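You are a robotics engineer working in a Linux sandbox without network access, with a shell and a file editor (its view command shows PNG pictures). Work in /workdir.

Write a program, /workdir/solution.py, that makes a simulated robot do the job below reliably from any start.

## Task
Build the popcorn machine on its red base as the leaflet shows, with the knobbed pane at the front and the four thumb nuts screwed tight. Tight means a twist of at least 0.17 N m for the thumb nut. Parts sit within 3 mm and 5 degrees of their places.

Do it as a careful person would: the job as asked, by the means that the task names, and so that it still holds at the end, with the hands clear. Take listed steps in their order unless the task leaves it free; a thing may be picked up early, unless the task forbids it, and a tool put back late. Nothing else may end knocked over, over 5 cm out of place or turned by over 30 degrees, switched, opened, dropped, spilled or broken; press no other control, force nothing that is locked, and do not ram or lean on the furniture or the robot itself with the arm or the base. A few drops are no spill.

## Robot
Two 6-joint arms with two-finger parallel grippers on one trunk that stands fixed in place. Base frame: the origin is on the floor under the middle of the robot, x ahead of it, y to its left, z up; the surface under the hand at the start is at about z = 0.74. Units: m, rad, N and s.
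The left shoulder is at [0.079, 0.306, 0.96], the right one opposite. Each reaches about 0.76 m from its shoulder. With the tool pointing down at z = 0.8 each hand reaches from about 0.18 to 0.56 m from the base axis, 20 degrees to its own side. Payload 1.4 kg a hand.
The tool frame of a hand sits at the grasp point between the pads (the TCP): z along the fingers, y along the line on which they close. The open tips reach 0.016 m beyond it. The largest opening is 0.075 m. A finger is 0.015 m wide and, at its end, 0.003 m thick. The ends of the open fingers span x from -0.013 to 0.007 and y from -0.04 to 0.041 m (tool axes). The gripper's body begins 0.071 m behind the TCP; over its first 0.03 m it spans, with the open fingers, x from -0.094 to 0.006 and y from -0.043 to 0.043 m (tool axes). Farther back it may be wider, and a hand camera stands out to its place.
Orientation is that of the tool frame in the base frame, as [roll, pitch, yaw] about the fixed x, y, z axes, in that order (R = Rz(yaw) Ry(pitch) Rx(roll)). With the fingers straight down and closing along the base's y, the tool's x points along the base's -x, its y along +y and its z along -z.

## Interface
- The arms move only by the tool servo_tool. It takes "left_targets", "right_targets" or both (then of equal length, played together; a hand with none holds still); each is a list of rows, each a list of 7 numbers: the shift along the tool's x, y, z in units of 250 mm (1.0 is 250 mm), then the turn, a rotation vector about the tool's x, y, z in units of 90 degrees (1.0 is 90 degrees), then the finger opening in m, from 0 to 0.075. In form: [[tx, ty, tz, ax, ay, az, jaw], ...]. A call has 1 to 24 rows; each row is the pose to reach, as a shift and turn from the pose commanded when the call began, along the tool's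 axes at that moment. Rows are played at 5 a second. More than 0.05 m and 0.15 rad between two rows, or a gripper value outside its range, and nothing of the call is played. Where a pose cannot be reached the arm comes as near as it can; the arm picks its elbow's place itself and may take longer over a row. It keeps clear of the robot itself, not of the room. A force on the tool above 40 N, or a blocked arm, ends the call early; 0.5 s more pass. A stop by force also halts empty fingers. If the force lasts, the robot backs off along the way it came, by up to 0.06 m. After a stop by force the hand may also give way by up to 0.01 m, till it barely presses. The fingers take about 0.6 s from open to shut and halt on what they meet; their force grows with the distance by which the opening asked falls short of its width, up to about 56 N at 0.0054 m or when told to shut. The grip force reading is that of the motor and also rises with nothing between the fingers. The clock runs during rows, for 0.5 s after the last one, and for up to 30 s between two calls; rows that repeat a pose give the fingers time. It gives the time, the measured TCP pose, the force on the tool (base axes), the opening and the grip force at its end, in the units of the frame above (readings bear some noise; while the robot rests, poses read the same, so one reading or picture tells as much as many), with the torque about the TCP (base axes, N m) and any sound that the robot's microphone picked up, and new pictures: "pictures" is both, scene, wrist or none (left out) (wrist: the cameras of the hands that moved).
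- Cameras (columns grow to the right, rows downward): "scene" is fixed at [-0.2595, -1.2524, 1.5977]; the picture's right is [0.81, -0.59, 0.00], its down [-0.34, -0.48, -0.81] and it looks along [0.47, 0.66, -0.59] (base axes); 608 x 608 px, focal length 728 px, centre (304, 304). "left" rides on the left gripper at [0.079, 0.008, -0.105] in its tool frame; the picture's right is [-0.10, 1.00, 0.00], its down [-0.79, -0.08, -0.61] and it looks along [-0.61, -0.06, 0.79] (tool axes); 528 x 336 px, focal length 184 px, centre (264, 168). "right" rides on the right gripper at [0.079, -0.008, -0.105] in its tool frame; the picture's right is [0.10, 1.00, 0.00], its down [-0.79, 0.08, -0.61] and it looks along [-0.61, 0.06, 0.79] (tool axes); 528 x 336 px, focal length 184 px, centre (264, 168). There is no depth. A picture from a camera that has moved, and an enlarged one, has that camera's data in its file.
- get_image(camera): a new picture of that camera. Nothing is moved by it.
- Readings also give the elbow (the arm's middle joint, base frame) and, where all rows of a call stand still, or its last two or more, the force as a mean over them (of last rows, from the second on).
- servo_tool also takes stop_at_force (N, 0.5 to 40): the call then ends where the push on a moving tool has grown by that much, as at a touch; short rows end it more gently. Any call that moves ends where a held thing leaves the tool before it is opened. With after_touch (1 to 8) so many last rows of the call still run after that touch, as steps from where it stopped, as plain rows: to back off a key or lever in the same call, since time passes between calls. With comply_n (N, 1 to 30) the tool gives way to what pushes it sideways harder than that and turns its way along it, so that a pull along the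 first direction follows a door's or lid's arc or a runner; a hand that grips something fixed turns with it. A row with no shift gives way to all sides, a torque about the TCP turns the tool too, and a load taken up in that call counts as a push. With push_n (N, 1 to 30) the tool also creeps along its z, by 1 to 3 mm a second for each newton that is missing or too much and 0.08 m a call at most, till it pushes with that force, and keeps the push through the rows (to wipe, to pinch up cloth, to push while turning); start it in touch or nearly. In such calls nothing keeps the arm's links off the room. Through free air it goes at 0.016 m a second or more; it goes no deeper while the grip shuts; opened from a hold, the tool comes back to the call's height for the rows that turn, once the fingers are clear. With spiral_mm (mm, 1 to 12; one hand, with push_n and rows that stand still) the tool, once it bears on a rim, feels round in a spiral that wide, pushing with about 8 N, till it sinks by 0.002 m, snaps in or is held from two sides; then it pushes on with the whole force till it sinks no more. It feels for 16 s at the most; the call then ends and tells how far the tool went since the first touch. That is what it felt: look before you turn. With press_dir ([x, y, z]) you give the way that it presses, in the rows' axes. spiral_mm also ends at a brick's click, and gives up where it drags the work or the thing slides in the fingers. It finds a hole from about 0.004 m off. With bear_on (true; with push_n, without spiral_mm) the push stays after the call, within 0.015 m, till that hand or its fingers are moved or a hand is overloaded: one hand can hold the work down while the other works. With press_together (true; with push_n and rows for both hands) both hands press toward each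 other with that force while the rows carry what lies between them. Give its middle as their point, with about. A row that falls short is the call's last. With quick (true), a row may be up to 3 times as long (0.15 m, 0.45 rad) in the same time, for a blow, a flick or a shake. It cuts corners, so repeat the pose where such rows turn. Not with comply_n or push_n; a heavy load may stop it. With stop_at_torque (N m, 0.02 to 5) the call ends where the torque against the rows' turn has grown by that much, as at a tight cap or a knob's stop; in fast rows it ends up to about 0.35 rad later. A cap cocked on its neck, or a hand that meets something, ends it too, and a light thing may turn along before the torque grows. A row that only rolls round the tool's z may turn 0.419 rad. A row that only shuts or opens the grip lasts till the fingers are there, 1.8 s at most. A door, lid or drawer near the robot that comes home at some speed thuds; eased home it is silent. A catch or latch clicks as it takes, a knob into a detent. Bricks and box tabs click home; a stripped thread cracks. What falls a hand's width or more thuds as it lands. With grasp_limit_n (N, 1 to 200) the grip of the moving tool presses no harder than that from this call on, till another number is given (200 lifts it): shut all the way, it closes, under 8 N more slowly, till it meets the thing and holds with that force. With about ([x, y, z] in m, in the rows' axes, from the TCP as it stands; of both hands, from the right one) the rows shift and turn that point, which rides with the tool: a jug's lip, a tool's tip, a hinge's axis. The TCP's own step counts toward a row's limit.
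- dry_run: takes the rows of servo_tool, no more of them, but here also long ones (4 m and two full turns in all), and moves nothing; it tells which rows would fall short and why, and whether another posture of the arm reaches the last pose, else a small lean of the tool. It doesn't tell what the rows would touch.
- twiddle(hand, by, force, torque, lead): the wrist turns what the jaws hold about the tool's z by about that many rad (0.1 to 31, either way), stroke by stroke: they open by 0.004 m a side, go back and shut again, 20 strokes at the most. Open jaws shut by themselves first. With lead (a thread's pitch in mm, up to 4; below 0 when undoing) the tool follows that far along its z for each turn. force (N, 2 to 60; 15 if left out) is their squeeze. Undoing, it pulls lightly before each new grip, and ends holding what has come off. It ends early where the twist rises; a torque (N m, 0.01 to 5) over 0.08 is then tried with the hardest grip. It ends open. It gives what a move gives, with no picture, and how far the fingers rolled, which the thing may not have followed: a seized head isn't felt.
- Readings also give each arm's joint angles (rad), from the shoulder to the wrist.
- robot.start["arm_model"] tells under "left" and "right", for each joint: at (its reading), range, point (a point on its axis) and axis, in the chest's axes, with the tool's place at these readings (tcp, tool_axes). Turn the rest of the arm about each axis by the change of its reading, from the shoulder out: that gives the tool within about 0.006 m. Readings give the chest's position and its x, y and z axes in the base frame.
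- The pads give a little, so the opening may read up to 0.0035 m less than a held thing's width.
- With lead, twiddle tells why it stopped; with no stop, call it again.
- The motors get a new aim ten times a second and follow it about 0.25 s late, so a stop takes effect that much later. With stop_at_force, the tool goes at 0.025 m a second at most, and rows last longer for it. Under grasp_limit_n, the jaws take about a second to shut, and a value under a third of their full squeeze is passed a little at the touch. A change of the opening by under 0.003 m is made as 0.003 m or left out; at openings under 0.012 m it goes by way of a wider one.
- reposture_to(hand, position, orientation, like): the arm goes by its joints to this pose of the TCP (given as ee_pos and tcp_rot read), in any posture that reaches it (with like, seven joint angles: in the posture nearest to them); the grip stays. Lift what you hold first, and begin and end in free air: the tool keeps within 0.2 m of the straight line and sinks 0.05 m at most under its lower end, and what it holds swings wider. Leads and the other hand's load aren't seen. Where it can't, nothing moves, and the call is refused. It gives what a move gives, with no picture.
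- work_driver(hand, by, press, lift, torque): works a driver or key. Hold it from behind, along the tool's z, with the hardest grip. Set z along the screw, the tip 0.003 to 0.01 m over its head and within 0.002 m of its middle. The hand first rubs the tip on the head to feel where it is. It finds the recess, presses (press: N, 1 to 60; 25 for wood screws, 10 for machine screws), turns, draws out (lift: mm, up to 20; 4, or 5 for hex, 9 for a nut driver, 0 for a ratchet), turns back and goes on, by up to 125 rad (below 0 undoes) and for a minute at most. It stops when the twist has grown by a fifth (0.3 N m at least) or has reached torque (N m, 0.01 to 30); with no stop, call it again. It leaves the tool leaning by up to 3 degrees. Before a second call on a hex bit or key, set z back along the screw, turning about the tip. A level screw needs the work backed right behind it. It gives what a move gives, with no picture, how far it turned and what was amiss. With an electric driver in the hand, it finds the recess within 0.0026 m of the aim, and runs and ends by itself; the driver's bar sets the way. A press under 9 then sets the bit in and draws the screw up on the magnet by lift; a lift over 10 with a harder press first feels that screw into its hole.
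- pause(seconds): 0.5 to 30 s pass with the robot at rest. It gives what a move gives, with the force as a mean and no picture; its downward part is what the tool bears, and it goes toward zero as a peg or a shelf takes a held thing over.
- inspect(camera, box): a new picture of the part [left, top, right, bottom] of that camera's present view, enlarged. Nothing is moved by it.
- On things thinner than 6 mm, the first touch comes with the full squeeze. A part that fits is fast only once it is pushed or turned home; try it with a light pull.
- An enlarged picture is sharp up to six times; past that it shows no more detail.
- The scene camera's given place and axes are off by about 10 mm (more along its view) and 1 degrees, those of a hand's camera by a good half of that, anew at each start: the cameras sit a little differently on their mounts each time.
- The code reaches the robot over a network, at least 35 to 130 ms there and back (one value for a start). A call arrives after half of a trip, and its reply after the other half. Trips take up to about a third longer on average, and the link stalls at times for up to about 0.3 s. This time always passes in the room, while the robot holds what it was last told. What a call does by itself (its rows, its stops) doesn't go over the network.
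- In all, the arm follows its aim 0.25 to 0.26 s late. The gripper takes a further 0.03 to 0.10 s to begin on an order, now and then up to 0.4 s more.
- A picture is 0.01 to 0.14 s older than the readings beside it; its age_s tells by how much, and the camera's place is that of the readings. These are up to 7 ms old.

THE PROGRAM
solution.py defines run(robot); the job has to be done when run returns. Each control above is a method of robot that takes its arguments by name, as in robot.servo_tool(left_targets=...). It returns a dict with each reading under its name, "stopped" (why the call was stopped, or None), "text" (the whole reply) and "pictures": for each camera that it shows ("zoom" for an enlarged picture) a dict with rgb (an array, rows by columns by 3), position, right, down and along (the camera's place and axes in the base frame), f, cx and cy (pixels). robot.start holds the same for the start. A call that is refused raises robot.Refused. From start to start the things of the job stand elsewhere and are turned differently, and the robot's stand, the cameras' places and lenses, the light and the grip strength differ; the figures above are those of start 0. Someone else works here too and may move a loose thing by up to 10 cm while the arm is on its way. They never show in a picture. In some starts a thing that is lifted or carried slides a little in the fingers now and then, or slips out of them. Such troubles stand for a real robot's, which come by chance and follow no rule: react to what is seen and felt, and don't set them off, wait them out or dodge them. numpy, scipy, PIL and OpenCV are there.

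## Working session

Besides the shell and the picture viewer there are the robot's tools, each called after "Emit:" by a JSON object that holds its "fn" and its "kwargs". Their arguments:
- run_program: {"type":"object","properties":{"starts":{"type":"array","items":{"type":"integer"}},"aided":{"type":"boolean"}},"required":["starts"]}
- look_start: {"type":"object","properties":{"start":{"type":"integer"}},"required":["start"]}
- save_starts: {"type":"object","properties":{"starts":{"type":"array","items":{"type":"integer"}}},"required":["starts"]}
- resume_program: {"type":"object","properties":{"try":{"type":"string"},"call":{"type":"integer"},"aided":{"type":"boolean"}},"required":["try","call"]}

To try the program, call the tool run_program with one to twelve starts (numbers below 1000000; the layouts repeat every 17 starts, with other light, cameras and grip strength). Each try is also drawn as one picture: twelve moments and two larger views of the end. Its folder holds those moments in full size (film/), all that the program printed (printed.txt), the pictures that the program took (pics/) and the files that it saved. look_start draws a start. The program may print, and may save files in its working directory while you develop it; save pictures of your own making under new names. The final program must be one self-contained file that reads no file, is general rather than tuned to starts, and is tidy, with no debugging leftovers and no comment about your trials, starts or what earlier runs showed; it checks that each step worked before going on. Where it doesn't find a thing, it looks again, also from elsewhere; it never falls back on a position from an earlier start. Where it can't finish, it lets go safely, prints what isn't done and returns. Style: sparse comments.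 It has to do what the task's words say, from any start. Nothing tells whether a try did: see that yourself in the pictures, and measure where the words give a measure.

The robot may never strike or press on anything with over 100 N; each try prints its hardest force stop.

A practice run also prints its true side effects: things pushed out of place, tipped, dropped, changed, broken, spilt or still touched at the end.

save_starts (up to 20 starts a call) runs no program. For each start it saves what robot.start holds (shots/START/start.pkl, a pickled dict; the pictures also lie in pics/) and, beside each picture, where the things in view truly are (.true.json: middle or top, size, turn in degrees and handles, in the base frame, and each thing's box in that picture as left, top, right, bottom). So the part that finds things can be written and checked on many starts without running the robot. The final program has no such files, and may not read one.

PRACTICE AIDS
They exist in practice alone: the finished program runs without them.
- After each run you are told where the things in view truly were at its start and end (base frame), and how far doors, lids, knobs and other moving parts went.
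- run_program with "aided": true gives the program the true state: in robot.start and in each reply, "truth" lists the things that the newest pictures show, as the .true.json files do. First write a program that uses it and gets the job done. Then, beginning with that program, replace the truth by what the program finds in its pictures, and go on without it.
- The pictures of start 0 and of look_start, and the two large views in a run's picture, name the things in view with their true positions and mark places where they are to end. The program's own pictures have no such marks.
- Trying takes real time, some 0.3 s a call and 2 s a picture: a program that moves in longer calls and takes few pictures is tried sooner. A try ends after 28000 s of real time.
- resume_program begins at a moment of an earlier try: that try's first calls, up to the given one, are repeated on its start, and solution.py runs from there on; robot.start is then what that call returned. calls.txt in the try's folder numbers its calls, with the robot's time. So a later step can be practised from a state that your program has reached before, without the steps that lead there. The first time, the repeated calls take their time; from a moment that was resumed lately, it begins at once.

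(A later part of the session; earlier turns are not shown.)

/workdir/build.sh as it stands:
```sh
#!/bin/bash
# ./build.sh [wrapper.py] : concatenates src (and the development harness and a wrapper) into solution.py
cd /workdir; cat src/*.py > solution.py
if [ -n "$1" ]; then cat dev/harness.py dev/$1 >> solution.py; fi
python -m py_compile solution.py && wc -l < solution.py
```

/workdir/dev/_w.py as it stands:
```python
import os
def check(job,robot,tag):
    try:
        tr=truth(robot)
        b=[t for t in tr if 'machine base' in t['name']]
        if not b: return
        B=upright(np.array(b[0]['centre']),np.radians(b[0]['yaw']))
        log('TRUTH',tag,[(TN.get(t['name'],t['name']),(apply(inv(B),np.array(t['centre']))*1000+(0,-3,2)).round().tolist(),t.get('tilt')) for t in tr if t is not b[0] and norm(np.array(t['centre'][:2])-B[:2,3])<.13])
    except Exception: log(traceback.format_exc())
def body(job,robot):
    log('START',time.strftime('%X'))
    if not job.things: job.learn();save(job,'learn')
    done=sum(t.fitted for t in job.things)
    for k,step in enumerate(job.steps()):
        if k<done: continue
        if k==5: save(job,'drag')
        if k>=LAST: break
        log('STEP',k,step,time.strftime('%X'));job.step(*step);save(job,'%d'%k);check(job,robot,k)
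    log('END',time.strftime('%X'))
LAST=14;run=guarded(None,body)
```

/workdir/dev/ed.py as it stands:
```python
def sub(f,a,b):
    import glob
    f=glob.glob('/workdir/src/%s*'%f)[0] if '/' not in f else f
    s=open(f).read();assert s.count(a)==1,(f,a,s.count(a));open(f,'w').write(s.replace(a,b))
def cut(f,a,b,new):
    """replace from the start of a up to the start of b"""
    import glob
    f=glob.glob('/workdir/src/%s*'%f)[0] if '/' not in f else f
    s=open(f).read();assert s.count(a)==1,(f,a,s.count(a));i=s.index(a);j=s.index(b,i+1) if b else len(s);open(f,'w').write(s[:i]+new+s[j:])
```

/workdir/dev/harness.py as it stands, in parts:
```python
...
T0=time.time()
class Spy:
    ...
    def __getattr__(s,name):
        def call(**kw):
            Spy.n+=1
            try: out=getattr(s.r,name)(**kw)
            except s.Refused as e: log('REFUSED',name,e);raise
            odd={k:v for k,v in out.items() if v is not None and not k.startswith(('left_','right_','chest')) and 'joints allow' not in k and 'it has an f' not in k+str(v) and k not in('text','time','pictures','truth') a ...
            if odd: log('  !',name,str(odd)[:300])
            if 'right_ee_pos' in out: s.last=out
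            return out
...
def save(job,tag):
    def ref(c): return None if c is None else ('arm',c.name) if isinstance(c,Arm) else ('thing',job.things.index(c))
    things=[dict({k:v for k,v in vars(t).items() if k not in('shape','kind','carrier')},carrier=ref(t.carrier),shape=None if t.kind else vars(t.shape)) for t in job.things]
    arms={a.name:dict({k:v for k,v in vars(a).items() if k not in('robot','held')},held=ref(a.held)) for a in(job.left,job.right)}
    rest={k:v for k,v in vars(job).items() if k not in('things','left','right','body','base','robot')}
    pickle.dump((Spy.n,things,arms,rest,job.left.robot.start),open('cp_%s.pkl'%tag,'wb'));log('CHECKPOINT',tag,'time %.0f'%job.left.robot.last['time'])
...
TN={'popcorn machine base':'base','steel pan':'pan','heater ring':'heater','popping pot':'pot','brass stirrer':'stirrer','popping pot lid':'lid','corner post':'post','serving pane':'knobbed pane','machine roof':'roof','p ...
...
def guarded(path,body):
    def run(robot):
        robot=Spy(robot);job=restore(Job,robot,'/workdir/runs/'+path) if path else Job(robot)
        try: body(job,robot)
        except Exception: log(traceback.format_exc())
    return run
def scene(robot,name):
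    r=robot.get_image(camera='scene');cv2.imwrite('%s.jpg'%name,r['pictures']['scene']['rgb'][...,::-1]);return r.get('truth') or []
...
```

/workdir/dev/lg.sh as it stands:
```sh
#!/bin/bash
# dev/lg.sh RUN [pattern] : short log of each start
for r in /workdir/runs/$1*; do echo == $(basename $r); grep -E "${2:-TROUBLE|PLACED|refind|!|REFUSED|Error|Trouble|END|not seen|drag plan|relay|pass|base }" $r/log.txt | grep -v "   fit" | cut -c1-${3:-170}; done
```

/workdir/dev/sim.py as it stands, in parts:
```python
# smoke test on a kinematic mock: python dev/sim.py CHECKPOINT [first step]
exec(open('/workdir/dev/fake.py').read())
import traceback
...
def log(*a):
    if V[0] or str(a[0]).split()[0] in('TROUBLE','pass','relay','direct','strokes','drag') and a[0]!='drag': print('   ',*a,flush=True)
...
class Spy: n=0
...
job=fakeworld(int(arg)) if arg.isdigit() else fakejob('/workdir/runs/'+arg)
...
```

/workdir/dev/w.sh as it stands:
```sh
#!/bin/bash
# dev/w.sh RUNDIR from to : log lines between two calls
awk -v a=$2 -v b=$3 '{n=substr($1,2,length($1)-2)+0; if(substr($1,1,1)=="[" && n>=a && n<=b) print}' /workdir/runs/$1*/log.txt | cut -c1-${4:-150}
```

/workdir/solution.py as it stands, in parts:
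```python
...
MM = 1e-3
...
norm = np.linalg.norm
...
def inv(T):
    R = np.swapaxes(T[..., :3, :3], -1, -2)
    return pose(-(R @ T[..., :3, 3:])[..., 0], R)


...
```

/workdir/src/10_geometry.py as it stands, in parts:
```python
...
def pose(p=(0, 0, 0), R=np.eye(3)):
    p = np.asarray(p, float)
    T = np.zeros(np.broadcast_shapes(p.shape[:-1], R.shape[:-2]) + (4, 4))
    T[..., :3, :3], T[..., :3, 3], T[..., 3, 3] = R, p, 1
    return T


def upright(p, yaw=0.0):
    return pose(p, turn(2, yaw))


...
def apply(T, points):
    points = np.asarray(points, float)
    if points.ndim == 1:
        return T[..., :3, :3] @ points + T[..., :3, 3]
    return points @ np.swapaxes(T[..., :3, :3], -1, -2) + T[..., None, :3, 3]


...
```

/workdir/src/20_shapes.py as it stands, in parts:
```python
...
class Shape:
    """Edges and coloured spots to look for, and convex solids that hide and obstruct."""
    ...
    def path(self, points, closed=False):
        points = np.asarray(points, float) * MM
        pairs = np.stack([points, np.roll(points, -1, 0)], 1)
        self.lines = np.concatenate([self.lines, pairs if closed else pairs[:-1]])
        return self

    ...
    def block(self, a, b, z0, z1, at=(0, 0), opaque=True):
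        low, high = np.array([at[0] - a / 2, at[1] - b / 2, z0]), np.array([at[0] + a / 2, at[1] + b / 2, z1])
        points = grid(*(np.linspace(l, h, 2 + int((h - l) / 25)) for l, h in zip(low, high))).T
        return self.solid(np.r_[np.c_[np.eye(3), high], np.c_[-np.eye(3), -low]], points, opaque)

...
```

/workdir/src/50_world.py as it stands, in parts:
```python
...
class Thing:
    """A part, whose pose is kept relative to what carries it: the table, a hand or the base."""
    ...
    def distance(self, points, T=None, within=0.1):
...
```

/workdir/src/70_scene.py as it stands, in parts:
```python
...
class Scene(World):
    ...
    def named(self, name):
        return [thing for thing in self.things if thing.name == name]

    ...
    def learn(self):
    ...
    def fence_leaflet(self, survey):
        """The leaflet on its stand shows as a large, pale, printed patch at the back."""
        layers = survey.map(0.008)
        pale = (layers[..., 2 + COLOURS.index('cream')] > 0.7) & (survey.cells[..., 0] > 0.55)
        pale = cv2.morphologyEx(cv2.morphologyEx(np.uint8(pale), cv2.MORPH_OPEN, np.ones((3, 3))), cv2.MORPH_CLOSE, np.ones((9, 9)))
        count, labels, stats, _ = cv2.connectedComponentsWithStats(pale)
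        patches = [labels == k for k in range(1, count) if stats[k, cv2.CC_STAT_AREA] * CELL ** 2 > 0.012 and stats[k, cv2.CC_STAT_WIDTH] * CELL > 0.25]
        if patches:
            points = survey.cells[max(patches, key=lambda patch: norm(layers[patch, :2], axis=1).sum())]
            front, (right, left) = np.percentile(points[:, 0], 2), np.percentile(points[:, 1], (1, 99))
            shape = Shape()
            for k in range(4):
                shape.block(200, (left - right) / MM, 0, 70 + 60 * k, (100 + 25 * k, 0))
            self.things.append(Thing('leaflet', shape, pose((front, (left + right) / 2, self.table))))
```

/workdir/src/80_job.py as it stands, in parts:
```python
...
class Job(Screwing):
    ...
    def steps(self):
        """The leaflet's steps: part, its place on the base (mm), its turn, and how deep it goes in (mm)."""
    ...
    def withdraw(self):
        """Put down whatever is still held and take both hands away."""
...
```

```bash
cd /workdir; cat > /tmp/e6.py <<'EOF'
import sys; sys.path.insert(0,'/workdir/dev')
from ed import sub,cut
cut('70',"        if patches:",None,'''        for patch in sorted(patches, key=lambda patch: -norm(layers[patch, :2], axis=1).sum()):
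            points = survey.cells[patch]
            front, (right, left) = np.percentile(points[:, 0], 2), np.percentile(points[:, 1], (1, 99))
            fence = Thing('leaflet', Shape(), pose((front, (left + right) / 2, self.table)))
            for k in range(4):
                fence.shape.block(200, (left - right) / MM, 0, 70 + 60 * k, (100 + 25 * k, 0))
            log('leaflet', fence.pose()[:3, 3] * 1000, round(norm(layers[patch, :2], axis=1).sum()), min(fence.distance(thing.points()).min() for thing in self.things))
            if min(fence.distance(thing.points()).min() for thing in self.things) > 0:
                return self.things.append(fence)
''')
sub('/workdir/dev/harness.py',"            Spy.n+=1\n","            Spy.n+=1\n            if time.time()-T0>LIMIT*60: raise TimeoutError('wall limit')\n")
EOF
python /tmp/e6.py; cat > dev/w_mix.py <<'EOF'
START=int(os.getcwd().split('start')[-1])
def check(job,robot,tag):
    try:
        tr=scene(robot,'after_%s'%tag)
        b=[t for t in tr if 'machine base' in t['name']]
        if not b: return
        B=upright(np.array(b[0]['centre']),np.radians(b[0]['yaw']))
        log('TRUTH',tag,[(TN.get(t['name'],t['name']),(apply(inv(B),np.array(t['centre']))*1000+(0,-3,2)).round().tolist(),t.get('tilt')) for t in tr if t is not b[0] and norm(np.array(t['centre'][:2])-B[:2,3])<.13 and t['centre'][2]>.79])
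    except Exception: log(traceback.format_exc())
def clock(robot): return 'wall %.0f cpu %.0f sim %.0f'%(time.time()-T0,time.process_time(),robot.last['time'])
def body(job,robot):
    log('START',time.strftime('%X'))
    if not job.things: job.learn();save(job,'learn')
    order=MODES.get(START,range(20));gen=job.steps();steps=[next(gen) for _ in range(5)]
    for k in order:
        if k>=5 and len(steps)==5: log('DRAG',clock(robot));steps+=list(gen);save(job,'drag')
        if k=='x': continue
        step=steps[k]
        if k in(6,7,8) and START in PAIR:
            ps=sorted(steps[6:9],key=lambda s:s[1][0]!=steps[5][1][0]);step=ps[k-6]
        if step[0]=='nut' and not job.named('roof')[0].fitted: step=('nut',(*steps[5][1][:2],138),0,9)
        log('STEP',k,step,clock(robot))
        try: job.step(*step)
        except Trouble as t:
            log('GAVE UP',k,t);job.withdraw()
            if step[0] in('post','roof'): break
        save(job,'%d'%k);check(job,robot,k)
    job.withdraw();log('END',clock(robot))
run=guarded(None,body)
EOF
cat > dev/mix.sh <<'EOF'
#!/bin/bash
# dev/mix.sh 'LIMIT=..;MODES={};PAIR=()'
cd /workdir; cp dev/w_mix.py dev/_w.py; echo "$1" >> dev/_w.py; ./build.sh _w.py
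EOF
chmod +x dev/mix.sh; dev/mix.sh 'LIMIT=21;PAIR=(20,21);MODES={20:[5,6,9,7,8,10,11,12],21:[5,6,9,7,8,11,12,10],17:[5,6,7,8,13,17,16,15,14],19:[5,6,7,8,13,14,15,16,17],18:[5,14,6,7,8,12,11],22:[5,6,7,8,13,18,19,14]}'
```

```text
2217
```

Emit:
{"fn": "run_program", "kwargs": {"starts": [17,18,19,20,21,22], "aided": true}}

```text
start 17: the program ran to its end; ended at 616 s after 396 calls; force stops 0; side effects: none; picture: runs/029_start17/film.png
truly, at the start (base frame, m): popcorn machine base middle [0.471, -0.227, 0.792], turned -89.0 degrees; steel pan middle [0.291, -0.678, 0.75], turned 122.0 degrees; heater ring middle [0.269, -0.346, 0.751], turned -139.0 degrees; popping pot middle [0.661, -0.219, 0.764], turned -75.0 degrees; brass stirrer middle [0.539, -0.409, 0.757], turned -62.0 degrees; popping pot lid middle [0.398, -0.419, 0.755], turned -101.0 degrees; corner post middle [0.34, 0.155, 0.833], turned -90.0 degrees; corner post middle [0.4, 0.155, 0.833], turned -90.0 degrees; corner post middle [0.46, 0.155, 0.833], turned -90.0 degrees; corner post middle [0.52, 0.155, 0.833], turned -90.0 degrees; wide pane middle [0.53, 0.0, 0.809], turned -90.0 degrees; narrow pane middle [0.48, 0.0, 0.809], turned -90.0 degrees; narrow pane middle [0.43, 0.0, 0.809], turned -90.0 degrees; serving pane middle [0.374, 0.0, 0.809], turned -90.0 degrees; machine roof middle [0.492, -0.61, 0.754], turned -95.0 degrees; popcorn sign middle [0.33, 0.0, 0.784], turned -90.0 degrees
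truly, at the end (base frame, m): popcorn machine base middle [0.403, -0.227, 0.792], turned -115.0 degrees; heater ring middle [0.269, -0.346, 0.751], turned -139.0 degrees; popping pot middle [0.661, -0.219, 0.764], turned -75.0 degrees; brass stirrer middle [0.539, -0.409, 0.757], turned -62.0 degrees; popping pot lid middle [0.398, -0.419, 0.755], turned -101.0 degrees; corner post middle [0.499, -0.184, 0.849], turned 155.0 degrees; corner post middle [0.43, -0.329, 0.849], turned 155.0 degrees; corner post middle [0.381, -0.128, 0.849], turned -25.0 degrees; corner post middle [0.313, -0.273, 0.849], turned 154.0 degrees; wide pane middle [0.53, 0.0, 0.809], turned -90.0 degrees; narrow pane middle [0.48, 0.0, 0.809], turned -90.0 degrees; narrow pane middle [0.43, 0.0, 0.809], turned -90.0 degrees; serving pane middle [0.374, 0.0, 0.809], turned -90.0 degrees; machine roof middle [0.407, -0.23, 0.934], turned -115.0 degrees; popcorn sign middle [0.33, 0.0, 0.784], turned -90.0 degrees; kernel cup middle [0.277, -0.491, 0.761], turned 77.0 degrees

start 18: the program ran to its end; ended at 403 s after 249 calls; force stops 0; side effects: pm nut3 is still touched; picture: runs/029_start18/film.png
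truly, at the start (base frame, m): popcorn machine base middle [0.485, -0.112, 0.792], turned 149.0 degrees; steel pan middle [0.335, -0.521, 0.75], turned 7.0 degrees; heater ring middle [0.303, -0.344, 0.751], turned -150.0 degrees; popping pot middle [0.589, -0.314, 0.764], turned -160.0 degrees; brass stirrer middle [0.299, -0.143, 0.757], turned -88.0 degrees; popping pot lid middle [0.442, -0.314, 0.755], turned -61.0 degrees; corner post middle [0.39, 0.255, 0.833], turned -90.0 degrees; corner post middle [0.45, 0.255, 0.833], turned -90.0 degrees; corner post middle [0.51, 0.255, 0.833], turned -90.0 degrees; corner post middle [0.57, 0.255, 0.833], turned -90.0 degrees; wide pane middle [0.58, 0.1, 0.809], turned -90.0 degrees; narrow pane middle [0.53, 0.1, 0.809], turned -90.0 degrees; narrow pane middle [0.48, 0.1, 0.809], turned -90.0 degrees; serving pane middle [0.424, 0.1, 0.809], turned -90.0 degrees; machine roof middle [0.552, -0.49, 0.754], turned -174.0 degrees; popcorn sign middle [0.38, 0.1, 0.784], turned -90.0 degrees
truly, at the end (base frame, m): popcorn machine base middle [0.42, -0.147, 0.792], turned 164.0 degrees; steel pan middle [0.335, -0.521, 0.75], turned 7.0 degrees; heater ring middle [0.303, -0.344, 0.751], turned -150.0 degrees; popping pot middle [0.589, -0.314, 0.764], turned -160.0 degrees; brass stirrer middle [0.298, -0.143, 0.757], turned -84.0 degrees; popping pot lid middle [0.442, -0.314, 0.755], turned -61.0 degrees; corner post middle [0.514, -0.11, 0.849], turned 164.0 degrees; corner post middle [0.45, 0.255, 0.833], turned -90.0 degrees; corner post middle [0.51, 0.255, 0.833], turned -90.0 degrees; corner post middle [0.57, 0.255, 0.833], turned -90.0 degrees; wide pane middle [0.58, 0.1, 0.809], turned -90.0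 degrees; narrow pane middle [0.53, 0.1, 0.809], turned -90.0 degrees; narrow pane middle [0.48, 0.1, 0.809], turned -90.0 degrees; serving pane middle [0.424, 0.1, 0.809], turned -90.0 degrees; machine roof middle [0.552, -0.49, 0.754], turned -174.0 degrees; popcorn sign middle [0.38, 0.1, 0.784], turned -90.0 degrees

start 19: the program ran to its end; ended at 602 s after 359 calls; force stops 0; side effects: none; picture: runs/029_start19/film.png
truly, at the start (base frame, m): popcorn machine base middle [0.422, -0.211, 0.792], turned -91.0 degrees; steel pan middle [0.286, -0.591, 0.75], turned -84.0 degrees; heater ring middle [0.267, -0.468, 0.751], turned -114.0 degrees; popping pot middle [0.552, -0.384, 0.764], turned -71.0 degrees; brass stirrer middle [0.255, -0.311, 0.757], turned -132.0 degrees; popping pot lid middle [0.401, -0.384, 0.755], turned -96.0 degrees; corner post middle [0.34, 0.155, 0.833], turned -90.0 degrees; corner post middle [0.4, 0.155, 0.833], turned -90.0 degrees; corner post middle [0.46, 0.155, 0.833], turned -90.0 degrees; corner post middle [0.52, 0.155, 0.833], turned -90.0 degrees; wide pane middle [0.53, 0.0, 0.809], turned -90.0 degrees; narrow pane middle [0.48, 0.0, 0.809], turned -90.0 degrees; narrow pane middle [0.43, 0.0, 0.809], turned -90.0 degrees; serving pane middle [0.374, 0.0, 0.809], turned -90.0 degrees; machine roof middle [0.491, -0.642, 0.754], turned 146.0 degrees; popcorn sign middle [0.33, 0.0, 0.784], turned -90.0 degrees
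truly, at the end (base frame, m): popcorn machine base middle [0.383, -0.23, 0.792], turned -117.0 degrees; steel pan middle [0.286, -0.591, 0.75], turned -84.0 degrees; heater ring middle [0.267, -0.468, 0.751], turned -114.0 degrees; popping pot middle [0.552, -0.384, 0.764], turned -71.0 degrees; brass stirrer middle [0.255, -0.311, 0.757], turned -132.0 degrees; popping pot lid middle [0.394, -0.397, 0.755], turned -90.0 degrees; corner post middle [0.48, -0.19, 0.849], turned 153.0 degrees; corner post middle [0.364, -0.131, 0.849], turned -117.0 degrees; corner post middle [0.407, -0.332, 0.849], turned -117.0 degrees; corner post middle [0.292, -0.273, 0.849], turned 153.0 degrees; wide pane middle [0.53, 0.0, 0.809], turned -90.0 degrees; narrow pane middle [0.48, 0.0, 0.809], turned -90.0 degrees; narrow pane middle [0.43, 0.0, 0.809], turned -90.0 degrees; serving pane middle [0.374, 0.0, 0.809], turned -90.0 degrees; machine roof middle [0.491, -0.642, 0.754], turned 146.0 degrees; popcorn sign middle [0.33, 0.0, 0.784], turned -90.0 degrees

start 20: the program ran to its end; ended at 387 s after 249 calls; force stops 0; side effects: none; picture: runs/029_start20/film.png
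truly, at the start (base frame, m): popcorn machine base middle [0.391, -0.186, 0.792], turned -86.0 degrees; steel pan middle [0.285, -0.609, 0.75], turned -4.0 degrees; heater ring middle [0.268, -0.445, 0.751], turned -123.0 degrees; popping pot middle [0.573, -0.282, 0.764], turned -110.0 degrees; brass stirrer middle [0.234, -0.349, 0.757], turned 13.0 degrees; popping pot lid middle [0.375, -0.355, 0.755], turned -90.0 degrees; corner post middle [0.34, 0.205, 0.833], turned -90.0 degrees; corner post middle [0.4, 0.205, 0.833], turned -90.0 degrees; corner post middle [0.46, 0.205, 0.833], turned -90.0 degrees; corner post middle [0.52, 0.205, 0.833], turned -90.0 degrees; wide pane middle [0.53, 0.05, 0.809], turned -90.0 degrees; narrow pane middle [0.48, 0.05, 0.809], turned -90.0 degrees; narrow pane middle [0.43, 0.05, 0.809], turned -90.0 degrees; serving pane middle [0.374, 0.05, 0.809], turned -90.0 degrees; machine roof middle [0.502, -0.547, 0.754], turned 65.0 degrees; popcorn sign middle [0.33, 0.05, 0.784], turned -90.0 degrees
truly, at the end (base frame, m): popcorn machine base middle [0.388, -0.151, 0.792], turned -102.0 degrees; steel pan middle [0.285, -0.609, 0.75], turned -4.0 degrees; heater ring middle [0.268, -0.445, 0.751], turned -123.0 degrees; popping pot middle [0.573, -0.282, 0.764], turned -110.0 degrees; brass stirrer middle [0.234, -0.349, 0.757], turned 13.0 degrees; popping pot lid middle [0.375, -0.355, 0.755], turned -90.0 degrees; corner post middle [0.34, 0.204, 0.833], turned -90.0 degrees; corner post middle [0.4, 0.205, 0.833], turned -90.0 degrees; corner post middle [0.46, 0.205, 0.833], turned -90.0 degrees; corner post middle [0.52, 0.205, 0.833], turned -90.0 degrees; wide pane middle [0.53, 0.05, 0.809], turned -90.0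 degrees; narrow pane middle [0.48, 0.05, 0.809], turned -90.0 degrees; narrow pane middle [0.43, 0.05, 0.809], turned -90.0 degrees; serving pane middle [0.374, 0.05, 0.809], turned -90.0 degrees; machine roof middle [0.502, -0.547, 0.754], turned 65.0 degrees; popcorn sign middle [0.33, 0.05, 0.784], turned -90.0 degrees

start 21: the program ran to its end; ended at 708 s after 422 calls; force stops 0; side effects: none; picture: runs/029_start21/film.png
truly, at the start (base frame, m): popcorn machine base middle [0.503, -0.163, 0.792], turned -96.0 degrees; steel pan middle [0.323, -0.629, 0.75], turned -106.0 degrees; heater ring middle [0.371, -0.458, 0.751], turned 147.0 degrees; popping pot middle [0.591, -0.363, 0.764], turned 174.0 degrees; brass stirrer middle [0.31, -0.366, 0.757], turned -7.0 degrees; popping pot lid middle [0.448, -0.352, 0.755], turned -86.0 degrees; corner post middle [0.39, 0.205, 0.833], turned -90.0 degrees; corner post middle [0.45, 0.205, 0.833], turned -90.0 degrees; corner post middle [0.51, 0.205, 0.833], turned -90.0 degrees; corner post middle [0.57, 0.205, 0.833], turned -90.0 degrees; wide pane middle [0.58, 0.05, 0.809], turned -90.0 degrees; narrow pane middle [0.53, 0.05, 0.809], turned -90.0 degrees; narrow pane middle [0.48, 0.05, 0.809], turned -90.0 degrees; serving pane middle [0.424, 0.05, 0.809], turned -90.0 degrees; machine roof middle [0.512, -0.578, 0.754], turned 88.0 degrees; popcorn sign middle [0.38, 0.05, 0.784], turned -90.0 degrees
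truly, at the end (base frame, m): popcorn machine base middle [0.44, -0.191, 0.792], turned -113.0 degrees; steel pan middle [0.323, -0.629, 0.75], turned -106.0 degrees; heater ring middle [0.371, -0.458, 0.751], turned 147.0 degrees; popping pot middle [0.591, -0.363, 0.764], turned 174.0 degrees; brass stirrer middle [0.31, -0.366, 0.757], turned -7.0 degrees; popping pot lid middle [0.448, -0.352, 0.755], turned -86.0 degrees; corner post middle [0.533, -0.143, 0.849], turned 157.0 degrees; corner post middle [0.413, -0.094, 0.849], turned -112.0 degrees; corner post middle [0.51, 0.205, 0.833], turned -90.0 degrees; corner post middle [0.57, 0.205, 0.833], turned -90.0 degrees; wide pane middle [0.58, 0.05, 0.809], turned -90.0 degrees; narrow pane middle [0.53, 0.05, 0.809], turned -90.0 degrees; narrow pane middle [0.48, 0.05, 0.809], turned -90.0 degrees; serving pane middle [0.424, 0.05, 0.809], turned -90.0 degrees; machine roof middle [0.512, -0.578, 0.754], turned 88.0 degrees; popcorn sign middle [0.38, 0.05, 0.784], turned -90.0 degrees

start 22: the program ran to its end; ended at 516 s after 321 calls; force stops 0; side effects: none; picture: runs/029_start22/film.png
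truly, at the start (base frame, m): popcorn machine base middle [0.529, -0.129, 0.792], turned -83.0 degrees; steel pan middle [0.342, -0.491, 0.75], turned -92.0 degrees; heater ring middle [0.318, -0.335, 0.751], turned 104.0 degrees; popping pot middle [0.635, -0.299, 0.764], turned -178.0 degrees; brass stirrer middle [0.285, -0.148, 0.757], turned -4.0 degrees; popping pot lid middle [0.468, -0.312, 0.755], turned -93.0 degrees; corner post middle [0.39, 0.255, 0.833], turned -90.0 degrees; corner post middle [0.45, 0.255, 0.833], turned -90.0 degrees; corner post middle [0.51, 0.255, 0.833], turned -90.0 degrees; corner post middle [0.57, 0.255, 0.833], turned -90.0 degrees; wide pane middle [0.58, 0.1, 0.809], turned -90.0 degrees; narrow pane middle [0.53, 0.1, 0.809], turned -90.0 degrees; narrow pane middle [0.48, 0.1, 0.809], turned -90.0 degrees; serving pane middle [0.424, 0.1, 0.809], turned -90.0 degrees; machine roof middle [0.562, -0.518, 0.754], turned -64.0 degrees; popcorn sign middle [0.38, 0.1, 0.784], turned -90.0 degrees
truly, at the end (base frame, m): popcorn machine base middle [0.404, -0.185, 0.792], turned -116.0 degrees; steel pan middle [0.342, -0.491, 0.75], turned -92.0 degrees; heater ring middle [0.318, -0.335, 0.751], turned 104.0 degrees; popping pot middle [0.635, -0.299, 0.764], turned -178.0 degrees; brass stirrer middle [0.285, -0.148, 0.757], turned -4.0 degrees; popping pot lid middle [0.447, -0.355, 0.755], turned -73.0 degrees; corner post middle [0.394, -0.021, 0.827], turned -159.0 degrees; corner post middle [0.45, 0.255, 0.833], turned -90.0 degrees; corner post middle [0.51, 0.255, 0.833], turned -90.0 degrees; corner post middle [0.57, 0.255, 0.833], turned -90.0 degrees; wide pane middle [0.58, 0.1, 0.809], turned -90.0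 degrees; narrow pane middle [0.53, 0.1, 0.809], turned -90.0 degrees; narrow pane middle [0.48, 0.1, 0.809], turned -90.0 degrees; serving pane middle [0.424, 0.1, 0.809], turned -90.0 degrees; machine roof middle [0.562, -0.518, 0.754], turned -64.0 degrees; popcorn sign middle [0.38, 0.1, 0.784], turned -90.0 degrees
```

```bash
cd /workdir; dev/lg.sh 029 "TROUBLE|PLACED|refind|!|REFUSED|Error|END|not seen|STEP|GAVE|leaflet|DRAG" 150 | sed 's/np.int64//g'
```

```text
== 029_start17
[89] leaflet [ 645.  -588.8  737.7] 4007 0.0841007780095265
[89] DRAG wall 195 cpu 42 sim 120
[128] STEP 5 ('post', ((-80), (65), -27), 0, 27) wall 289 cpu 53 sim 218
[175] PLACED post [-0.5  0.1  0.5  0.2  5.3 18. ] 0.29
[176] STEP 6 ('post', ((80), (65), -27), 0, 27) wall 389 cpu 60 sim 277
[221] PLACED post [  0.3   0.3  -0.   -0.6  -0.1 -11.4] 0.11
[222] STEP 7 ('post', ((-80), (-65), -27), 0, 27) wall 484 cpu 72 sim 354
[272] PLACED post [-0.2 -0.4  0.1 -8.6 10.4 11.8] 0.21
[273] STEP 8 ('post', ((80), (-65), -27), 0, 27) wall 597 cpu 84 sim 435
[299] TROUBLE no free way for the left arm persist>install>fetch>pick>rest>travel>route>route:900
[347] PLACED post [ 0.2  0.1  0.9  1.3 -2.5 -3.4] 0.51
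[348] STEP 13 ('roof', (0, 0, 130), 0, 17) wall 749 cpu 106 sim 548
[396] PLACED roof [ 0.6  0.   1.1 -2.9 -2.1 -0.8] 0.63
_pickle.PicklingError: Can't pickle <class '<run_path>.Thing'>: import of module '<run_path>' failed
== 029_start18
[87] leaflet [ 710.  -455.   738.7] 2584 0.15611495677300863
[87] DRAG wall 171 cpu 41 sim 114
[94]   ! servo_tool {'stopped': 'stopped in row 3 (right hand): the held thing left the tool; the commanded pose is now the measured one'}
[128] STEP 5 ('post', ((-80), (-65), -27), 0, 27) wall 270 cpu 53 sim 215
[198] PLACED post [-0.2 -0.5  0.2 -5.9 -0.3 16.7] 0.11
[199] STEP 14 ('nut', ((-80), (-65), 138), 0, 9) wall 423 cpu 67 sim 309
[220] not seen in hand
    log('TROUBLE', trouble, where_from(self))
_pickle.PicklingError: Can't pickle <class '<run_path>.Thing'>: import of module '<run_path>' failed
== 029_start19
[89] leaflet [ 650.  -602.5  738.2] 4419 0.15755128898345055
[89] DRAG wall 199 cpu 42 sim 124
[96]   ! servo_tool {'stopped': 'stopped in row 3 (right hand): the held thing left the tool; the commanded pose is now the measured one'}
[97]   ! servo_tool {'stopped': 'stopped in row 5 (right hand): the held thing left the tool; the commanded pose is now the measured one'}
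[98] TROUBLE the cup is not where it was persist>bring_base>relay>pick>reach>line>steer>send:721
[112] refind cup 0.56 [ -4.8   2.7 -40.1  -1.2   9.2   4.7]
[149] STEP 5 ('post', ((-80), (65), -27), 0, 27) wall 339 cpu 57 sim 263
[193] PLACED post [  0.2   0.2  -0.8 -12.7  -1.5 -15.3] 0.33
[194] STEP 6 ('post', ((-80), (-65), -27), 0, 27) wall 456 cpu 71 sim 329
[209] TROUBLE no view for the left arm persist>install>seat>approach>view:1402
[239] PLACED post [-0.4 -0.8  0.4 -6.4  6.5 14. ] 0.26
[240] STEP 7 ('post', ((80), (65), -27), 0, 27) wall 565 cpu 87 sim 402
[289] PLACED post [ 0.2  0.  -1.1  6.5 -1.6 -8.6] 0.28
[290] STEP 8 ('post', ((80), (-65), -27), 0, 27) wall 664 cpu 95 sim 474
[355] PLACED post [-0.2 -0.1  0.8  2.  -0.1  2.3] 0.49
[356] STEP 13 ('roof', (0, 0, 130), 0, 17) wall 821 cpu 115 sim 586
    log('TROUBLE', trouble, where_from(self))
_pickle.PicklingError: Can't pickle <class '<run_path>.Thing'>: import of module '<run_path>' failed
== 029_start20
[87] leaflet [ 652.5 -532.5  737.7] 4213 0.1751733782147945
[87] DRAG wall 193 cpu 42 sim 119
[97] TROUBLE the right arm is held back persist>bring_base>drag>grasp>reach:768
[109] TROUBLE the right arm is held back persist>bring_base>drag>grasp>reach:768
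[121] TROUBLE the right arm is held back persist>bring_base>drag>grasp>reach:768
[131] TROUBLE the right arm is held back persist>bring_base>drag>grasp>reach:768
[181] TROUBLE the right arm is held back persist>bring_base>drag>grasp>reach:768
[191] TROUBLE the right arm is held back persist>bring_base>drag>grasp>reach:768
[210] STEP 5 ('post', ((-80), (65), -27), 0, 27) wall 413 cpu 63 sim 328
[226] TROUBLE no view for the left arm persist>install>seat>approach>view:1402
[228] TROUBLE no view for the left arm persist>install>seat>approach>view:1402
[230] TROUBLE no view for the left arm persist>install>seat>approach>view:1402
[232] TROUBLE no view for the left arm persist>install>seat>approach>view:1402
[234] TROUBLE no view for the left arm persist>install>seat>approach>view:1402
[236] TROUBLE no view for the left arm persist>install>seat>approach>view:1402
[238] TROUBLE no view for the left arm persist>install>seat>approach>view:1402
[240] TROUBLE no view for the left arm persist>install>seat>approach>view:1402
[240] GAVE UP 5 no view for the left arm
[249] END wall 479 cpu 69 sim 387
== 029_start21
[88] leaflet [ 680.  -587.5  738.2] 3668 0.13299180246992626
[88] DRAG wall 194 cpu 42 sim 119
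[98] TROUBLE the cup is not where it was persist>bring_base>relay>pick>grasp:1436
[113] TROUBLE the cup is not where it was persist>bring_base>relay>pick>grasp:1436
[143] TROUBLE the right arm is held back persist>bring_base>drag>grasp>reach:768
[162] STEP 5 ('post', ((-80), (65), -27), 0, 27) wall 344 cpu 58 sim 271
[208] PLACED post [ 0.2 -0.1 -0.7 -5.7 -0.5 -1.4] 0.19
[209] STEP 6 ('post', ((-80), (-65), -27), 0, 27) wall 449 cpu 68 sim 334
[210] TROUBLE no free way for the right arm persist>install>fetch>relay>pick>rest>travel>route>route:900
[244]   ! servo_tool {'stopped': 'stopped in row 4 (right hand): the held thing left the tool; the commanded pose is now the measured one'}
[245] TROUBLE the post is not where it was persist>install>fetch>pick>reach>line>steer>send:721
[259] TROUBLE the post is not where it was persist>install>fetch>pick>grasp:1427
[270] TROUBLE the post is not where it was persist>install>fetch>pick>grasp:1427
[281] TROUBLE the post is not where it was persist>install>fetch>pick>grasp:1427
[297] TROUBLE the post is not where it was persist>install>fetch>pick>grasp:1427
[307] refind post 0.11 [  -1.8  -83.3  -56.    -7.1    0.2 -465.5]
[341] refind post 0.05 [  -1.8  -83.3  -56.    -7.1    0.2 -465.5]
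[373] refind post 0.41 [  1.1   1.7 -54.4  -7.5  -1.2   8.9]
[418] PLACED post [ -0.1   0.5  -1.4  -3.6  -2.6 -17.4] 0.36
[419] STEP 9 ('narrow pane', ((-80), 0, 0), 1.5707963267948966, 130) wall 810 cpu 119 sim 685
    log('TROUBLE', trouble, where_from(self))
_pickle.PicklingError: Can't pickle <class '<run_path>.Thing'>: import of module '<run_path>' failed
== 029_start22
[88] leaflet [ 722.5 -400.   738.4] 2128 0.08841953306282602
[88] DRAG wall 195 cpu 41 sim 121
[97] TROUBLE the right arm is held back persist>bring_base>drag>grasp>reach:768
[107] TROUBLE the right arm is held back persist>bring_base>drag>grasp>reach:768
[119] TROUBLE the right arm is held back persist>bring_base>drag>grasp>reach:768
[129] TROUBLE the right arm is held back persist>bring_base>drag>grasp>reach:768
[158] STEP 5 ('post', ((-80), (65), -27), 0, 27) wall 319 cpu 50 sim 244
[203] TROUBLE the right arm is held back persist>install>seat>tuck>hover>reach:768
[219] TROUBLE the right arm is held back persist>install>seat>tuck>hover>reach:768
[234] TROUBLE the right arm is held back persist>install>seat>tuck>hover>reach:768
[248] TROUBLE the right arm is held back persist>install>seat>tuck>hover>reach:768
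[263] TROUBLE the right arm is held back persist>install>seat>tuck>hover>reach:768
[277] TROUBLE the right arm is held back persist>install>seat>tuck>hover>reach:768
[295] TROUBLE the right arm is held back persist>install>seat>tuck>hover>reach:768
[310] TROUBLE the right arm is held back persist>install>seat>tuck>hover>reach:768
[310] GAVE UP 5 the right arm is held back
[321] END wall 685 cpu 72 sim 516
```

```bash
cd /workdir; dev/w.sh 029_start18 87 104; dev/w.sh 029_start19 89 120; dev/w.sh 029_start21 88 125;  dev/w.sh 029_start20 87 110; dev/w.sh 029_start22 190 220
```

```text
[87] leaflet [ 710.  -455.   738.7] 2584 0.15611495677300863
[87] CHECKPOINT learn time 114
[87] DRAG wall 171 cpu 41 sim 114
[87] drag plan 6.59 [ 416.9 -150.1  788.7] 0.8423890090449337 [('pane rack', np.float64(13.0)), ('knobbed pane', np.float64(22.0)), ('lid', np.float64
[87] relay cup right 0.78 [ 305.6 -658.7  738.7] [ 0.  0. 39.] [ 0.1  0.2 -1. ]
[90]    fit 0090_1 cup/r 0.51 0.94 [-1.2  1.8  0.5 -0.  -0.2  0.6]
[92]    fit 0092_2 cup/r 0.48 0.62 [ 0.4  0.4  0.6  0.  -0.1  0.1]
[94]   ! servo_tool {'stopped': 'stopped in row 3 (right hand): the held thing left the tool; the commanded pose is now the measured one'}
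[94] gap cup 38.2
[97]    fit 0097_3 cup/r 0.50 0.79 [-3.7 -5.1  0.2  9.7 -3.3 -0. ]
[99]    fit 0099_4 cup/r 0.49 0.78 [-0.6  0.1  0.3  1.1  1.2 -0.7]
[103]    fit 0103_5 cup/r 0.43 0.62 [ 0.3  0.5  0.2  9.4  1.2 -0.4]
[89] leaflet [ 650.  -602.5  738.2] 4419 0.15755128898345055
[89] CHECKPOINT learn time 124
[89] DRAG wall 199 cpu 42 sim 124
[89] drag plan 5.91 [ 389.7 -234.4  788.2] 0.2510421326894674 [('pane rack', np.float64(25.0)), ('lid', np.float64(-16.0)), ('cup', np.float64(19.0)),
[89] relay cup right 0.85 [ 381.7 -488.5  738.2] [ 0.  0. 39.] [ 0.1  0.1 -1. ]
[92]    fit 0092_1 cup/r 0.59 0.96 [-0.6  0.1  1.4 -0.1  0.1  2.8]
[94]    fit 0094_2 cup/r 0.52 0.80 [-0.4  0.   0.4  0.1 -0.3  0.1]
[96]   ! servo_tool {'stopped': 'stopped in row 3 (right hand): the held thing left the tool; the commanded pose is now the measured one'}
[96] gap cup 44.7
[97]   ! servo_tool {'stopped': 'stopped in row 5 (right hand): the held thing left the tool; the commanded pose is now the measured one'}
[98] CHECKPOINT trouble_0098 time 168
[98] TROUBLE the cup is not where it was persist>bring_base>relay>pick>reach>line>steer>send:721
[102] view right 0.26 -0.23 0.0
[105]    fit 0105_3 cup/r 0.16 0.57 [-5.2 -1.3 -0.2 -0.2 -0.4  1.8]
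[106] view left 0.25 0.29 0.0
[110]    fit 0110_4 cup/l 0.09 0.12 [ 1.4 -1.8  0.2  0.1  0.5  5.5]
[112] refind cup 0.56 [ -4.8   2.7 -40.1  -1.2   9.2   4.7]
[112] drag plan 5.95 [ 388.9 -228.7  788.2] 0.2976059193466707 [('pane rack', np.float64(20.0)), ('lid', np.float64(-10.0)), ('cup', np.float64(22.0))
[112] relay cup right 0.87 [ 375.3 -487.6  738.2] [ 0.  0. 39.] [ 0.1  0.1 -1. ]
[115]    fit 0115_5 cup/r 0.60 0.94 [ 3.6  0.8  1.5  0.   0.2 -4.1]
[118]    fit 0118_6 cup/r 0.51 0.91 [-0.7  0.4  0.4  0.2 -0.4  0.1]
[120] gap cup 38.3
[88] leaflet [ 680.  -587.5  738.2] 3668 0.13299180246992626
[88] CHECKPOINT learn time 119
[88] DRAG wall 194 cpu 42 sim 119
[88] drag plan 2.44 [ 417.1 -190.9  788.2] 0.5669339378368499 [('pane rack', np.float64(17.0)), ('knobbed pane', np.float64(26.0)), ('lid', np.float64
[88] relay cup right 0.8 [266.2 -72.7 738.2] [ 0.  0. 39.] [ 0.2  0.1 -1. ]
[91]    fit 0091_1 cup/r 0.56 0.96 [-0.7  1.8  1.2 -0.1 -0.2 -6. ]
[93]    fit 0093_2 cup/r 0.52 0.90 [-0.4 -0.4  0.8 -0.  -0.3 -0.1]
[95] gap cup 49.5
[98] CHECKPOINT trouble_0098 time 163
[98] TROUBLE the cup is not where it was persist>bring_base>relay>pick>grasp:1436
[99] view right 0.25 -0.03 0.0
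[102]    fit 0102_3 cup/r 0.67 0.93 [ 1.5  0.9 -1.9  0.8 -1.2  4.6]
[103] drag plan 2.69 [ 430.9 -182.2  788.2] 0.8822683529403763 [('pane rack', np.float64(17.0)), ('knobbed pane', np.float64(29.0)), ('lid', np.float6
[103] relay cup right 0.82 [ 268.7 -108.6  738.2] [ 0.  0. 39.] [ 0.2  0.  -1. ]
[106]    fit 0106_4 cup/r 0.56 0.96 [ 1.1 -0.3  1.2 -0.4  0.1 -0.8]
[108]    fit 0108_5 cup/r 0.51 0.72 [-0.5 -0.2  0.6 -0.1 -0.  -0. ]
[110] gap cup 49.5
[113] CHECKPOINT trouble_0113 time 190
[113] TROUBLE the cup is not where it was persist>bring_base>relay>pick>grasp:1436
[114] view right 0.26 -0.18 0.0
[117]    fit 0117_6 cup/r 0.70 0.97 [-3.1 -1.2 -1.   1.8  1.   0.9]
[118] drag plan 2.62 [ 421.8 -196.2  788.2] 0.7672885236384763 [('pane rack', np.float64(21.0)), ('knobbed pane', np.float64(29.0)), ('lid', np.float6
[118] relay cup right 0.83 [ 269.3 -113.7  738.2] [ 0.  0. 39.] [ 0.2  0.1 -1. ]
[121]    fit 0121_7 cup/r 0.55 0.95 [ 1.8  1.7  0.6 -0.1 -0.1  6.2]
[123]    fit 0123_8 cup/r 0.53 0.85 [-0.4 -0.4  0.5 -0.1 -0.3  0. ]
[125] gap cup 38.5
[87] leaflet [ 652.5 -532.5  737.7] 4213 0.1751733782147945
[87] CHECKPOINT learn time 119
[87] DRAG wall 193 cpu 42 sim 119
[87] drag plan 2.75 [ 432.2 -222.5  787.7] 0.7029835889502789 [('pot', np.float64(15.0)), ('lid', np.float64(7.0))]
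[91]    fit 0091_1 base/r 0.69 0.79 [-1.2  1.2 -0.2  1.9  0.4  9.9]
[93]    fit 0093_2 base/r 0.71 0.73 [ 0.1 -0.5 -1.3  0.9 -0.3 -2.1]
[97] CHECKPOINT trouble_0097 time 163
[97] TROUBLE the right arm is held back persist>bring_base>drag>grasp>reach:768
[98] drag plan 2.16 [ 425.8 -213.8  786.4] 0.6160672574248449 [('pot', np.float64(25.0)), ('lid', np.float64(12.0))]
[102]    fit 0102_3 base/r 0.74 0.73 [ 0.2 -0.6  0.9  2.2  1.3 -3.4]
[105]    fit 0105_4 base/r 0.72 0.68 [-0.9  1.  -1.   0.6 -0.2  2. ]
[109] CHECKPOINT trouble_0109 time 175
[109] TROUBLE the right arm is held back persist>bring_base>drag>grasp>reach:768
[110] drag plan 2.14 [ 422.7 -216.   786.5] 0.5500018962162634 [('pot', np.float64(27.0)), ('lid', np.float64(9.0))]
[191]    fit 0191_18 post/r 0.70 0.88 [-1.   0.3  0.2  0.3  9.3 -0.1]
[192] view left 0.33 0.8 0.0
[194]    fit 0194_19 post/r 0.74 0.61 [ 0.3  0.4 -0.2  3.4  1.  -0.4]
[197]    fit 0197_20 base/r 0.92 1.00 [ 1.  -1.7 -0.   0.4  0.1 -1.7]
[197]    fit 0197_21 post/r 0.79 0.51 [ 0.2  1.1  0.6  2.5 -5.  -1. ]
[199]    fit 0199_22 base/l 0.74 0.97 [-2.   0.2 -0.2 -1.4  2.7 -0.3]
[199]    fit 0199_23 post/l 0.65 0.87 [ 0.8 -1.6 -1.3  5.4 -1.6 -3.6]
[199]    sight [ 0.9 -1.7  0.3 -0.8  1.  -1.8] [ 0.2  0.1 -0.1 -0.1 -5.8 -2.3] [-1.8 -0.  -0.8 -1.4  2.3 -1.1]
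[199]    leans []
[199] hover [-1.4 -1.8 -2.5  5.6  1.  -1.8]
[203] CHECKPOINT trouble_0203 time 327
[203] TROUBLE the right arm is held back persist>install>seat>tuck>hover>reach:768
[204] direct post 0.56
[206] view left 0.32 0.73 0.0
[209]    fit 0209_24 post/r 0.70 0.57 [ 0.1  0.5  0.1  3.7  2.4 -0.2]
[213]    fit 0213_25 base/r 0.91 1.00 [ 0.1 -0.4  0.1 -0.3  0.4 -0.6]
[213]    fit 0213_26 post/r 0.76 0.49 [-0.3  1.2 -1.7  3.3 -2.9 -1.6]
[215]    fit 0215_27 base/l 0.77 0.90 [-2.7  0.4 -0.5  0.6  0.4 -1.6]
[215]    fit 0215_28 post/l 0.71 0.57 [ 0.   0.  -0.6 -2.9 -8.1  2.9]
[215]    sight [-0.  -0.3  0.2  0.2 -0.2 -1.1] [-0.2  0.3  0.5 -0.3 -7.8  0.4] [-2.6  0.2 -0.8 -0.3 -0.6 -0.6]
[215]    leans []
[215] hover [-1.7  0.8  1.4  9.7  9.1  1.2]
[219] CHECKPOINT trouble_0219 time 352
[219] TROUBLE the right arm is held back persist>install>seat>tuck>hover>reach:768
[220] direct post 0.56
```

```bash
cd /workdir; dev/w.sh 029_start18 199 260 190; grep -B12 -m1 "During handling" runs/029_start18/log.txt | tail -12;  grep -B8 -m1 "During handling" runs/029_start19/log.txt;  dev/w.sh 029_start19 356 360; grep -B8 -m1 "During handling" runs/029_start21/log.txt; dev/w.sh 029_start21 419 425;
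```

```text
[199] TRUTH 5 [('post', [-80.0, -64.0, 59.0], 0)]
[199] STEP 14 ('nut', (np.int64(-80), np.int64(-65), 138), 0, 9) wall 423 cpu 67 sim 309
[199] strokes [ 1  0  0  0  9 17 19 19]
[199] direct nut 1.76
[207]    fit 0207_41 nut/r 0.44 0.55 [-0.9  5.8  4.9  8.2 -0.8  1.5]
[210]    fit 0210_42 nut/r 0.39 0.52 [ 0.  -0.   0.2  0.9 -0.2  0. ]
[214] gap nut 23.7
[217]    fit 0217_43 nut/r 0.51 0.63 [-0.1  1.5  0.4 46.3 -8.4 -0.1]
[218] view left 0.3 0.71 0.0
[220]    fit 0220_44 nut/r 0.78 0.01 [   1.5   -3.8  -32.9 -533.5    5.9  -13.4]
[220] not seen in hand
[224]    fit 0224_45 base/r 0.85 0.99 [-1.3  1.1  1.3  0.6 -0.1  0.9]
[224]    fit 0224_46 nut/r 0.50 0.47 [-1.3 -1.8 -0.1 -2.9  9.7 -0.2]
[224]    fit 0224_47 post/r 0.72 0.12 [-0.4  0.4 -0.7  4.4 -0.6  2.9]
[226]    fit 0226_48 base/l 0.74 1.00 [ 0.2 -0.9 -1.4 -0.9  1.1  1. ]
[226]    fit 0226_49 nut/l 0.63 0.50 [ -0.6   0.8   2.1 -91.4 -14.6  -7.6]
[226]    fit 0226_50 post/l 0.72 0.41 [ 0.1 -0.2 -0.3 -2.   0.6 -1.9]
[226]    sight [-1.4  1.3  1.5  1.3  0.1  1. ] [-0.1 -1.7  0.7 -8.3  1.1  0. ] [ 1.2 -1.1 -2.2 -2.9  2.6  0.2]
[226]    leans [array([-0. , -0.1])]
[226] hover [-2.8  2.8  0.2 11.  10.3  0. ]
[229]    fit 0229_51 base/r 0.86 0.99 [-0.7  1.3  0.5  1.  -0.8  1.3]
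[229]    fit 0229_52 nut/r 0.50 0.37 [-0.3  0.8  0.   4.1  4.5 -0. ]
[229]    fit 0229_53 post/r 0.77 0.15 [ 0.   0.1 -0.3  0.2  1.2  3.6]
[231]    fit 0231_54 base/l 0.75 1.00 [ 1.2 -2.4 -0.4 -1.3  0.4  0.1]
[231]    fit 0231_55 nut/l 0.54 0.50 [  0.3  -0.2  -0.5 -63.1   1.2  -0.1]
[231]    fit 0231_56 post/l 0.72 0.40 [ 0.1 -0.1 -0.1  0.7  1.9 -2.5]
[231]    sight [-0.7  1.4 -0.6  0.5 -0.6  1.8] [-0.1  0.6 -0.4  0.2  0.2  0.6] [ 1.9 -2.5 -1.7 -3.6  1.9 -0.5]
[231]    leans [array([-0.2, -0.1])]
[231] hover [ 0.4  2.8  0.3  9.1 -3.9  0. ]
[234]    fit 0234_57 base/r 0.85 0.99 [-0.4  0.   0.4  0.9 -0.3  0.6]
[234]    fit 0234_58 nut/r 0.45 0.35 [-0.7  0.   0.5  4.6  5.6 -0.1]
[234]    fit 0234_59 post/r 0.77 0.14 [-0.   0.2 -0.3 -0.4  1.4  2.7]
[236]    fit 0236_60 base/l 0.76 1.00 [ 1.9 -2.  -0.7 -0.8  0.4  0.1]
[236]    fit 0236_61 nut/l 0.46 0.99 [ 0.1  0.5 -0.2 -6.8  0.  -0. ]
[236]    fit 0236_62 post/l 0.71 0.40 [ 0.1 -0.3 -0.4 -1.7  1.  -2.5]
[236]    sight [-0.4  0.  -0.  -0.3  0.2  0.4] [ 0.1  0.5 -0.2  5.   0.2 -1.6] [ 2.6 -2.1 -1.7 -2.7  1.5 -0.4]
[236]    leans [array([-0.3, -0.2])]
[236] hover [ 1.4  1.6  0.3  3.8 -9.4 -0. ]
[239]    fit 0239_63 base/r 0.85 0.99 [ 0.5 -0.1  0.4  0.9 -0.3  0.6]
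[239]    fit 0239_64 nut/r 0.45 0.36 [-0.5  0.2  0.  -2.3  3.8  0. ]
[239]    fit 0239_65 post/r 0.79 0.14 [-0.   0.2 -0.3 -0.2  0.1  3.2]
[241]    fit 0241_66 base/l 0.74 1.00 [ 1.5 -2.  -0.8 -0.9  0.5 -0. ]
[241]    fit 0241_67 nut/l 0.57 0.50 [ -1.1   0.8   1.2 -47.2   1.4  25.2]
[241]    fit 0241_68 post/l 0.74 0.39 [ 0.1 -0.2 -0.3 -0.9  1.2 -2.7]
[241]    sight [ 0.5 -0.1  0.  -0.2  0.1  0.6] [-0.1 -0.5  0.1 -6.9 -0.1  2.5] [ 2.1 -2.3 -1.8 -2.6  1.1 -0.6]
[241]    leans [array([-0.4, -0.2])]
[241] hover [-0.5 -0.2  1.3  2.2  3.   0. ]
[242]   nut down [-3.3 -2.8 12.6] [-0.2  0.  -1.6]
[243]   nut stirred [-2.5 -3.4 11.4] [-0.1  0.2 -5.2]
[245]    fit 0245_69 base/r 0.84 0.99 [ 0.7 -1.1 -0.1  0.7  0.4 -0.5]
[245]    fit 0245_70 nut/r 0.44 0.36 [-0.7  0.   0.2 12.   4.9  0.4]
[245]    fit 0245_71 post/r 0.78 0.20 [ -0.1   0.2  -0.  -10.9  -6.6   3.7]
[247]    fit 0247_72 base/l 0.75 1.00 [ 0.9 -1.2 -0.5 -0.5  0.4 -0.4]
[247]    fit 0247_73 nut/l 0.47 0.50 [  0.2  -0.6  -0.4 -58.1   1.2  -1.4]
[247]    fit 0247_74 post/l 0.75 0.38 [ 0.1 -0.1 -0.1 -0.   4.  -2.4]
[247]    sight [ 0.6 -1.  -0.5 -0.8 -0.6 -0.1] [ 0.  -0.1  0.1  6.1  1.7 -1.1] [ 1.7 -1.4 -1.5 -2.3  2.2 -1.2]
[247]    leans [array([ 0.9, -1.6])]
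[247]   nut seen [-1.7 -4.  12.1] [ 6.9 27.5]
[249] Traceback (most recent call last):
[247]   nut seen [-1.7 -4.  12.1] [ 6.9 27.5]
[249] Traceback (most recent call last):
  File "solution.py", line 2065, in persist
    return action(*arguments)
  File "solution.py", line 2004, in install
    self.start_nut(goal, depth)
    ~~~~~~~~~~~~~~^^^^^^^^^^^^^
  File "solution.py", line 1928, in start_nut
    raise Trouble('the nut missed its stud')
<run_path>.Trouble: the nut missed its stud

During handling of the above exception, another exception occurred:
                     ~~~~~~~~~~^^^^^^^^^^^
  File "solution.py", line 899, in route
    return self.route(arm, goal, 0.012)
           ~~~~~~~~~~^^^^^^^^^^^^^^^^^^
  File "solution.py", line 900, in route
    raise Trouble('no free way for the %s arm' % arm.name)
<run_path>.Trouble: no free way for the right arm

During handling of the above exception, another exception occurred:
[356] TRUTH 8 [('post', [-80.0, 65.0, 59.0], 0), ('post', [-80.0, -65.0, 59.0], 0), ('post', [80.0, 65.0, 59.0], 0), ('post', [80.0, -65.0, 59.0], 0)]
[356] STEP 13 ('roof', (0, 0, 130), 0, 17) wall 821 cpu 115 sim 586
[356] direct roof 1.29
[359] Traceback (most recent call last):
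                     ~~~~~~~~~~^^^^^^^^^^^
  File "solution.py", line 899, in route
    return self.route(arm, goal, 0.012)
           ~~~~~~~~~~^^^^^^^^^^^^^^^^^^
  File "solution.py", line 900, in route
    raise Trouble('no free way for the %s arm' % arm.name)
<run_path>.Trouble: no free way for the right arm

During handling of the above exception, another exception occurred:
[419] TRUTH 6 [('post', [-81.0, 64.0, 59.0], 0), ('post', [-79.0, -66.0, 59.0], 0)]
[419] STEP 9 ('narrow pane', (np.int64(-80), 0, 0), 1.5707963267948966, 130) wall 810 cpu 119 sim 685
[419] direct narrow pane 1.23
[422] Traceback (most recent call last):
```

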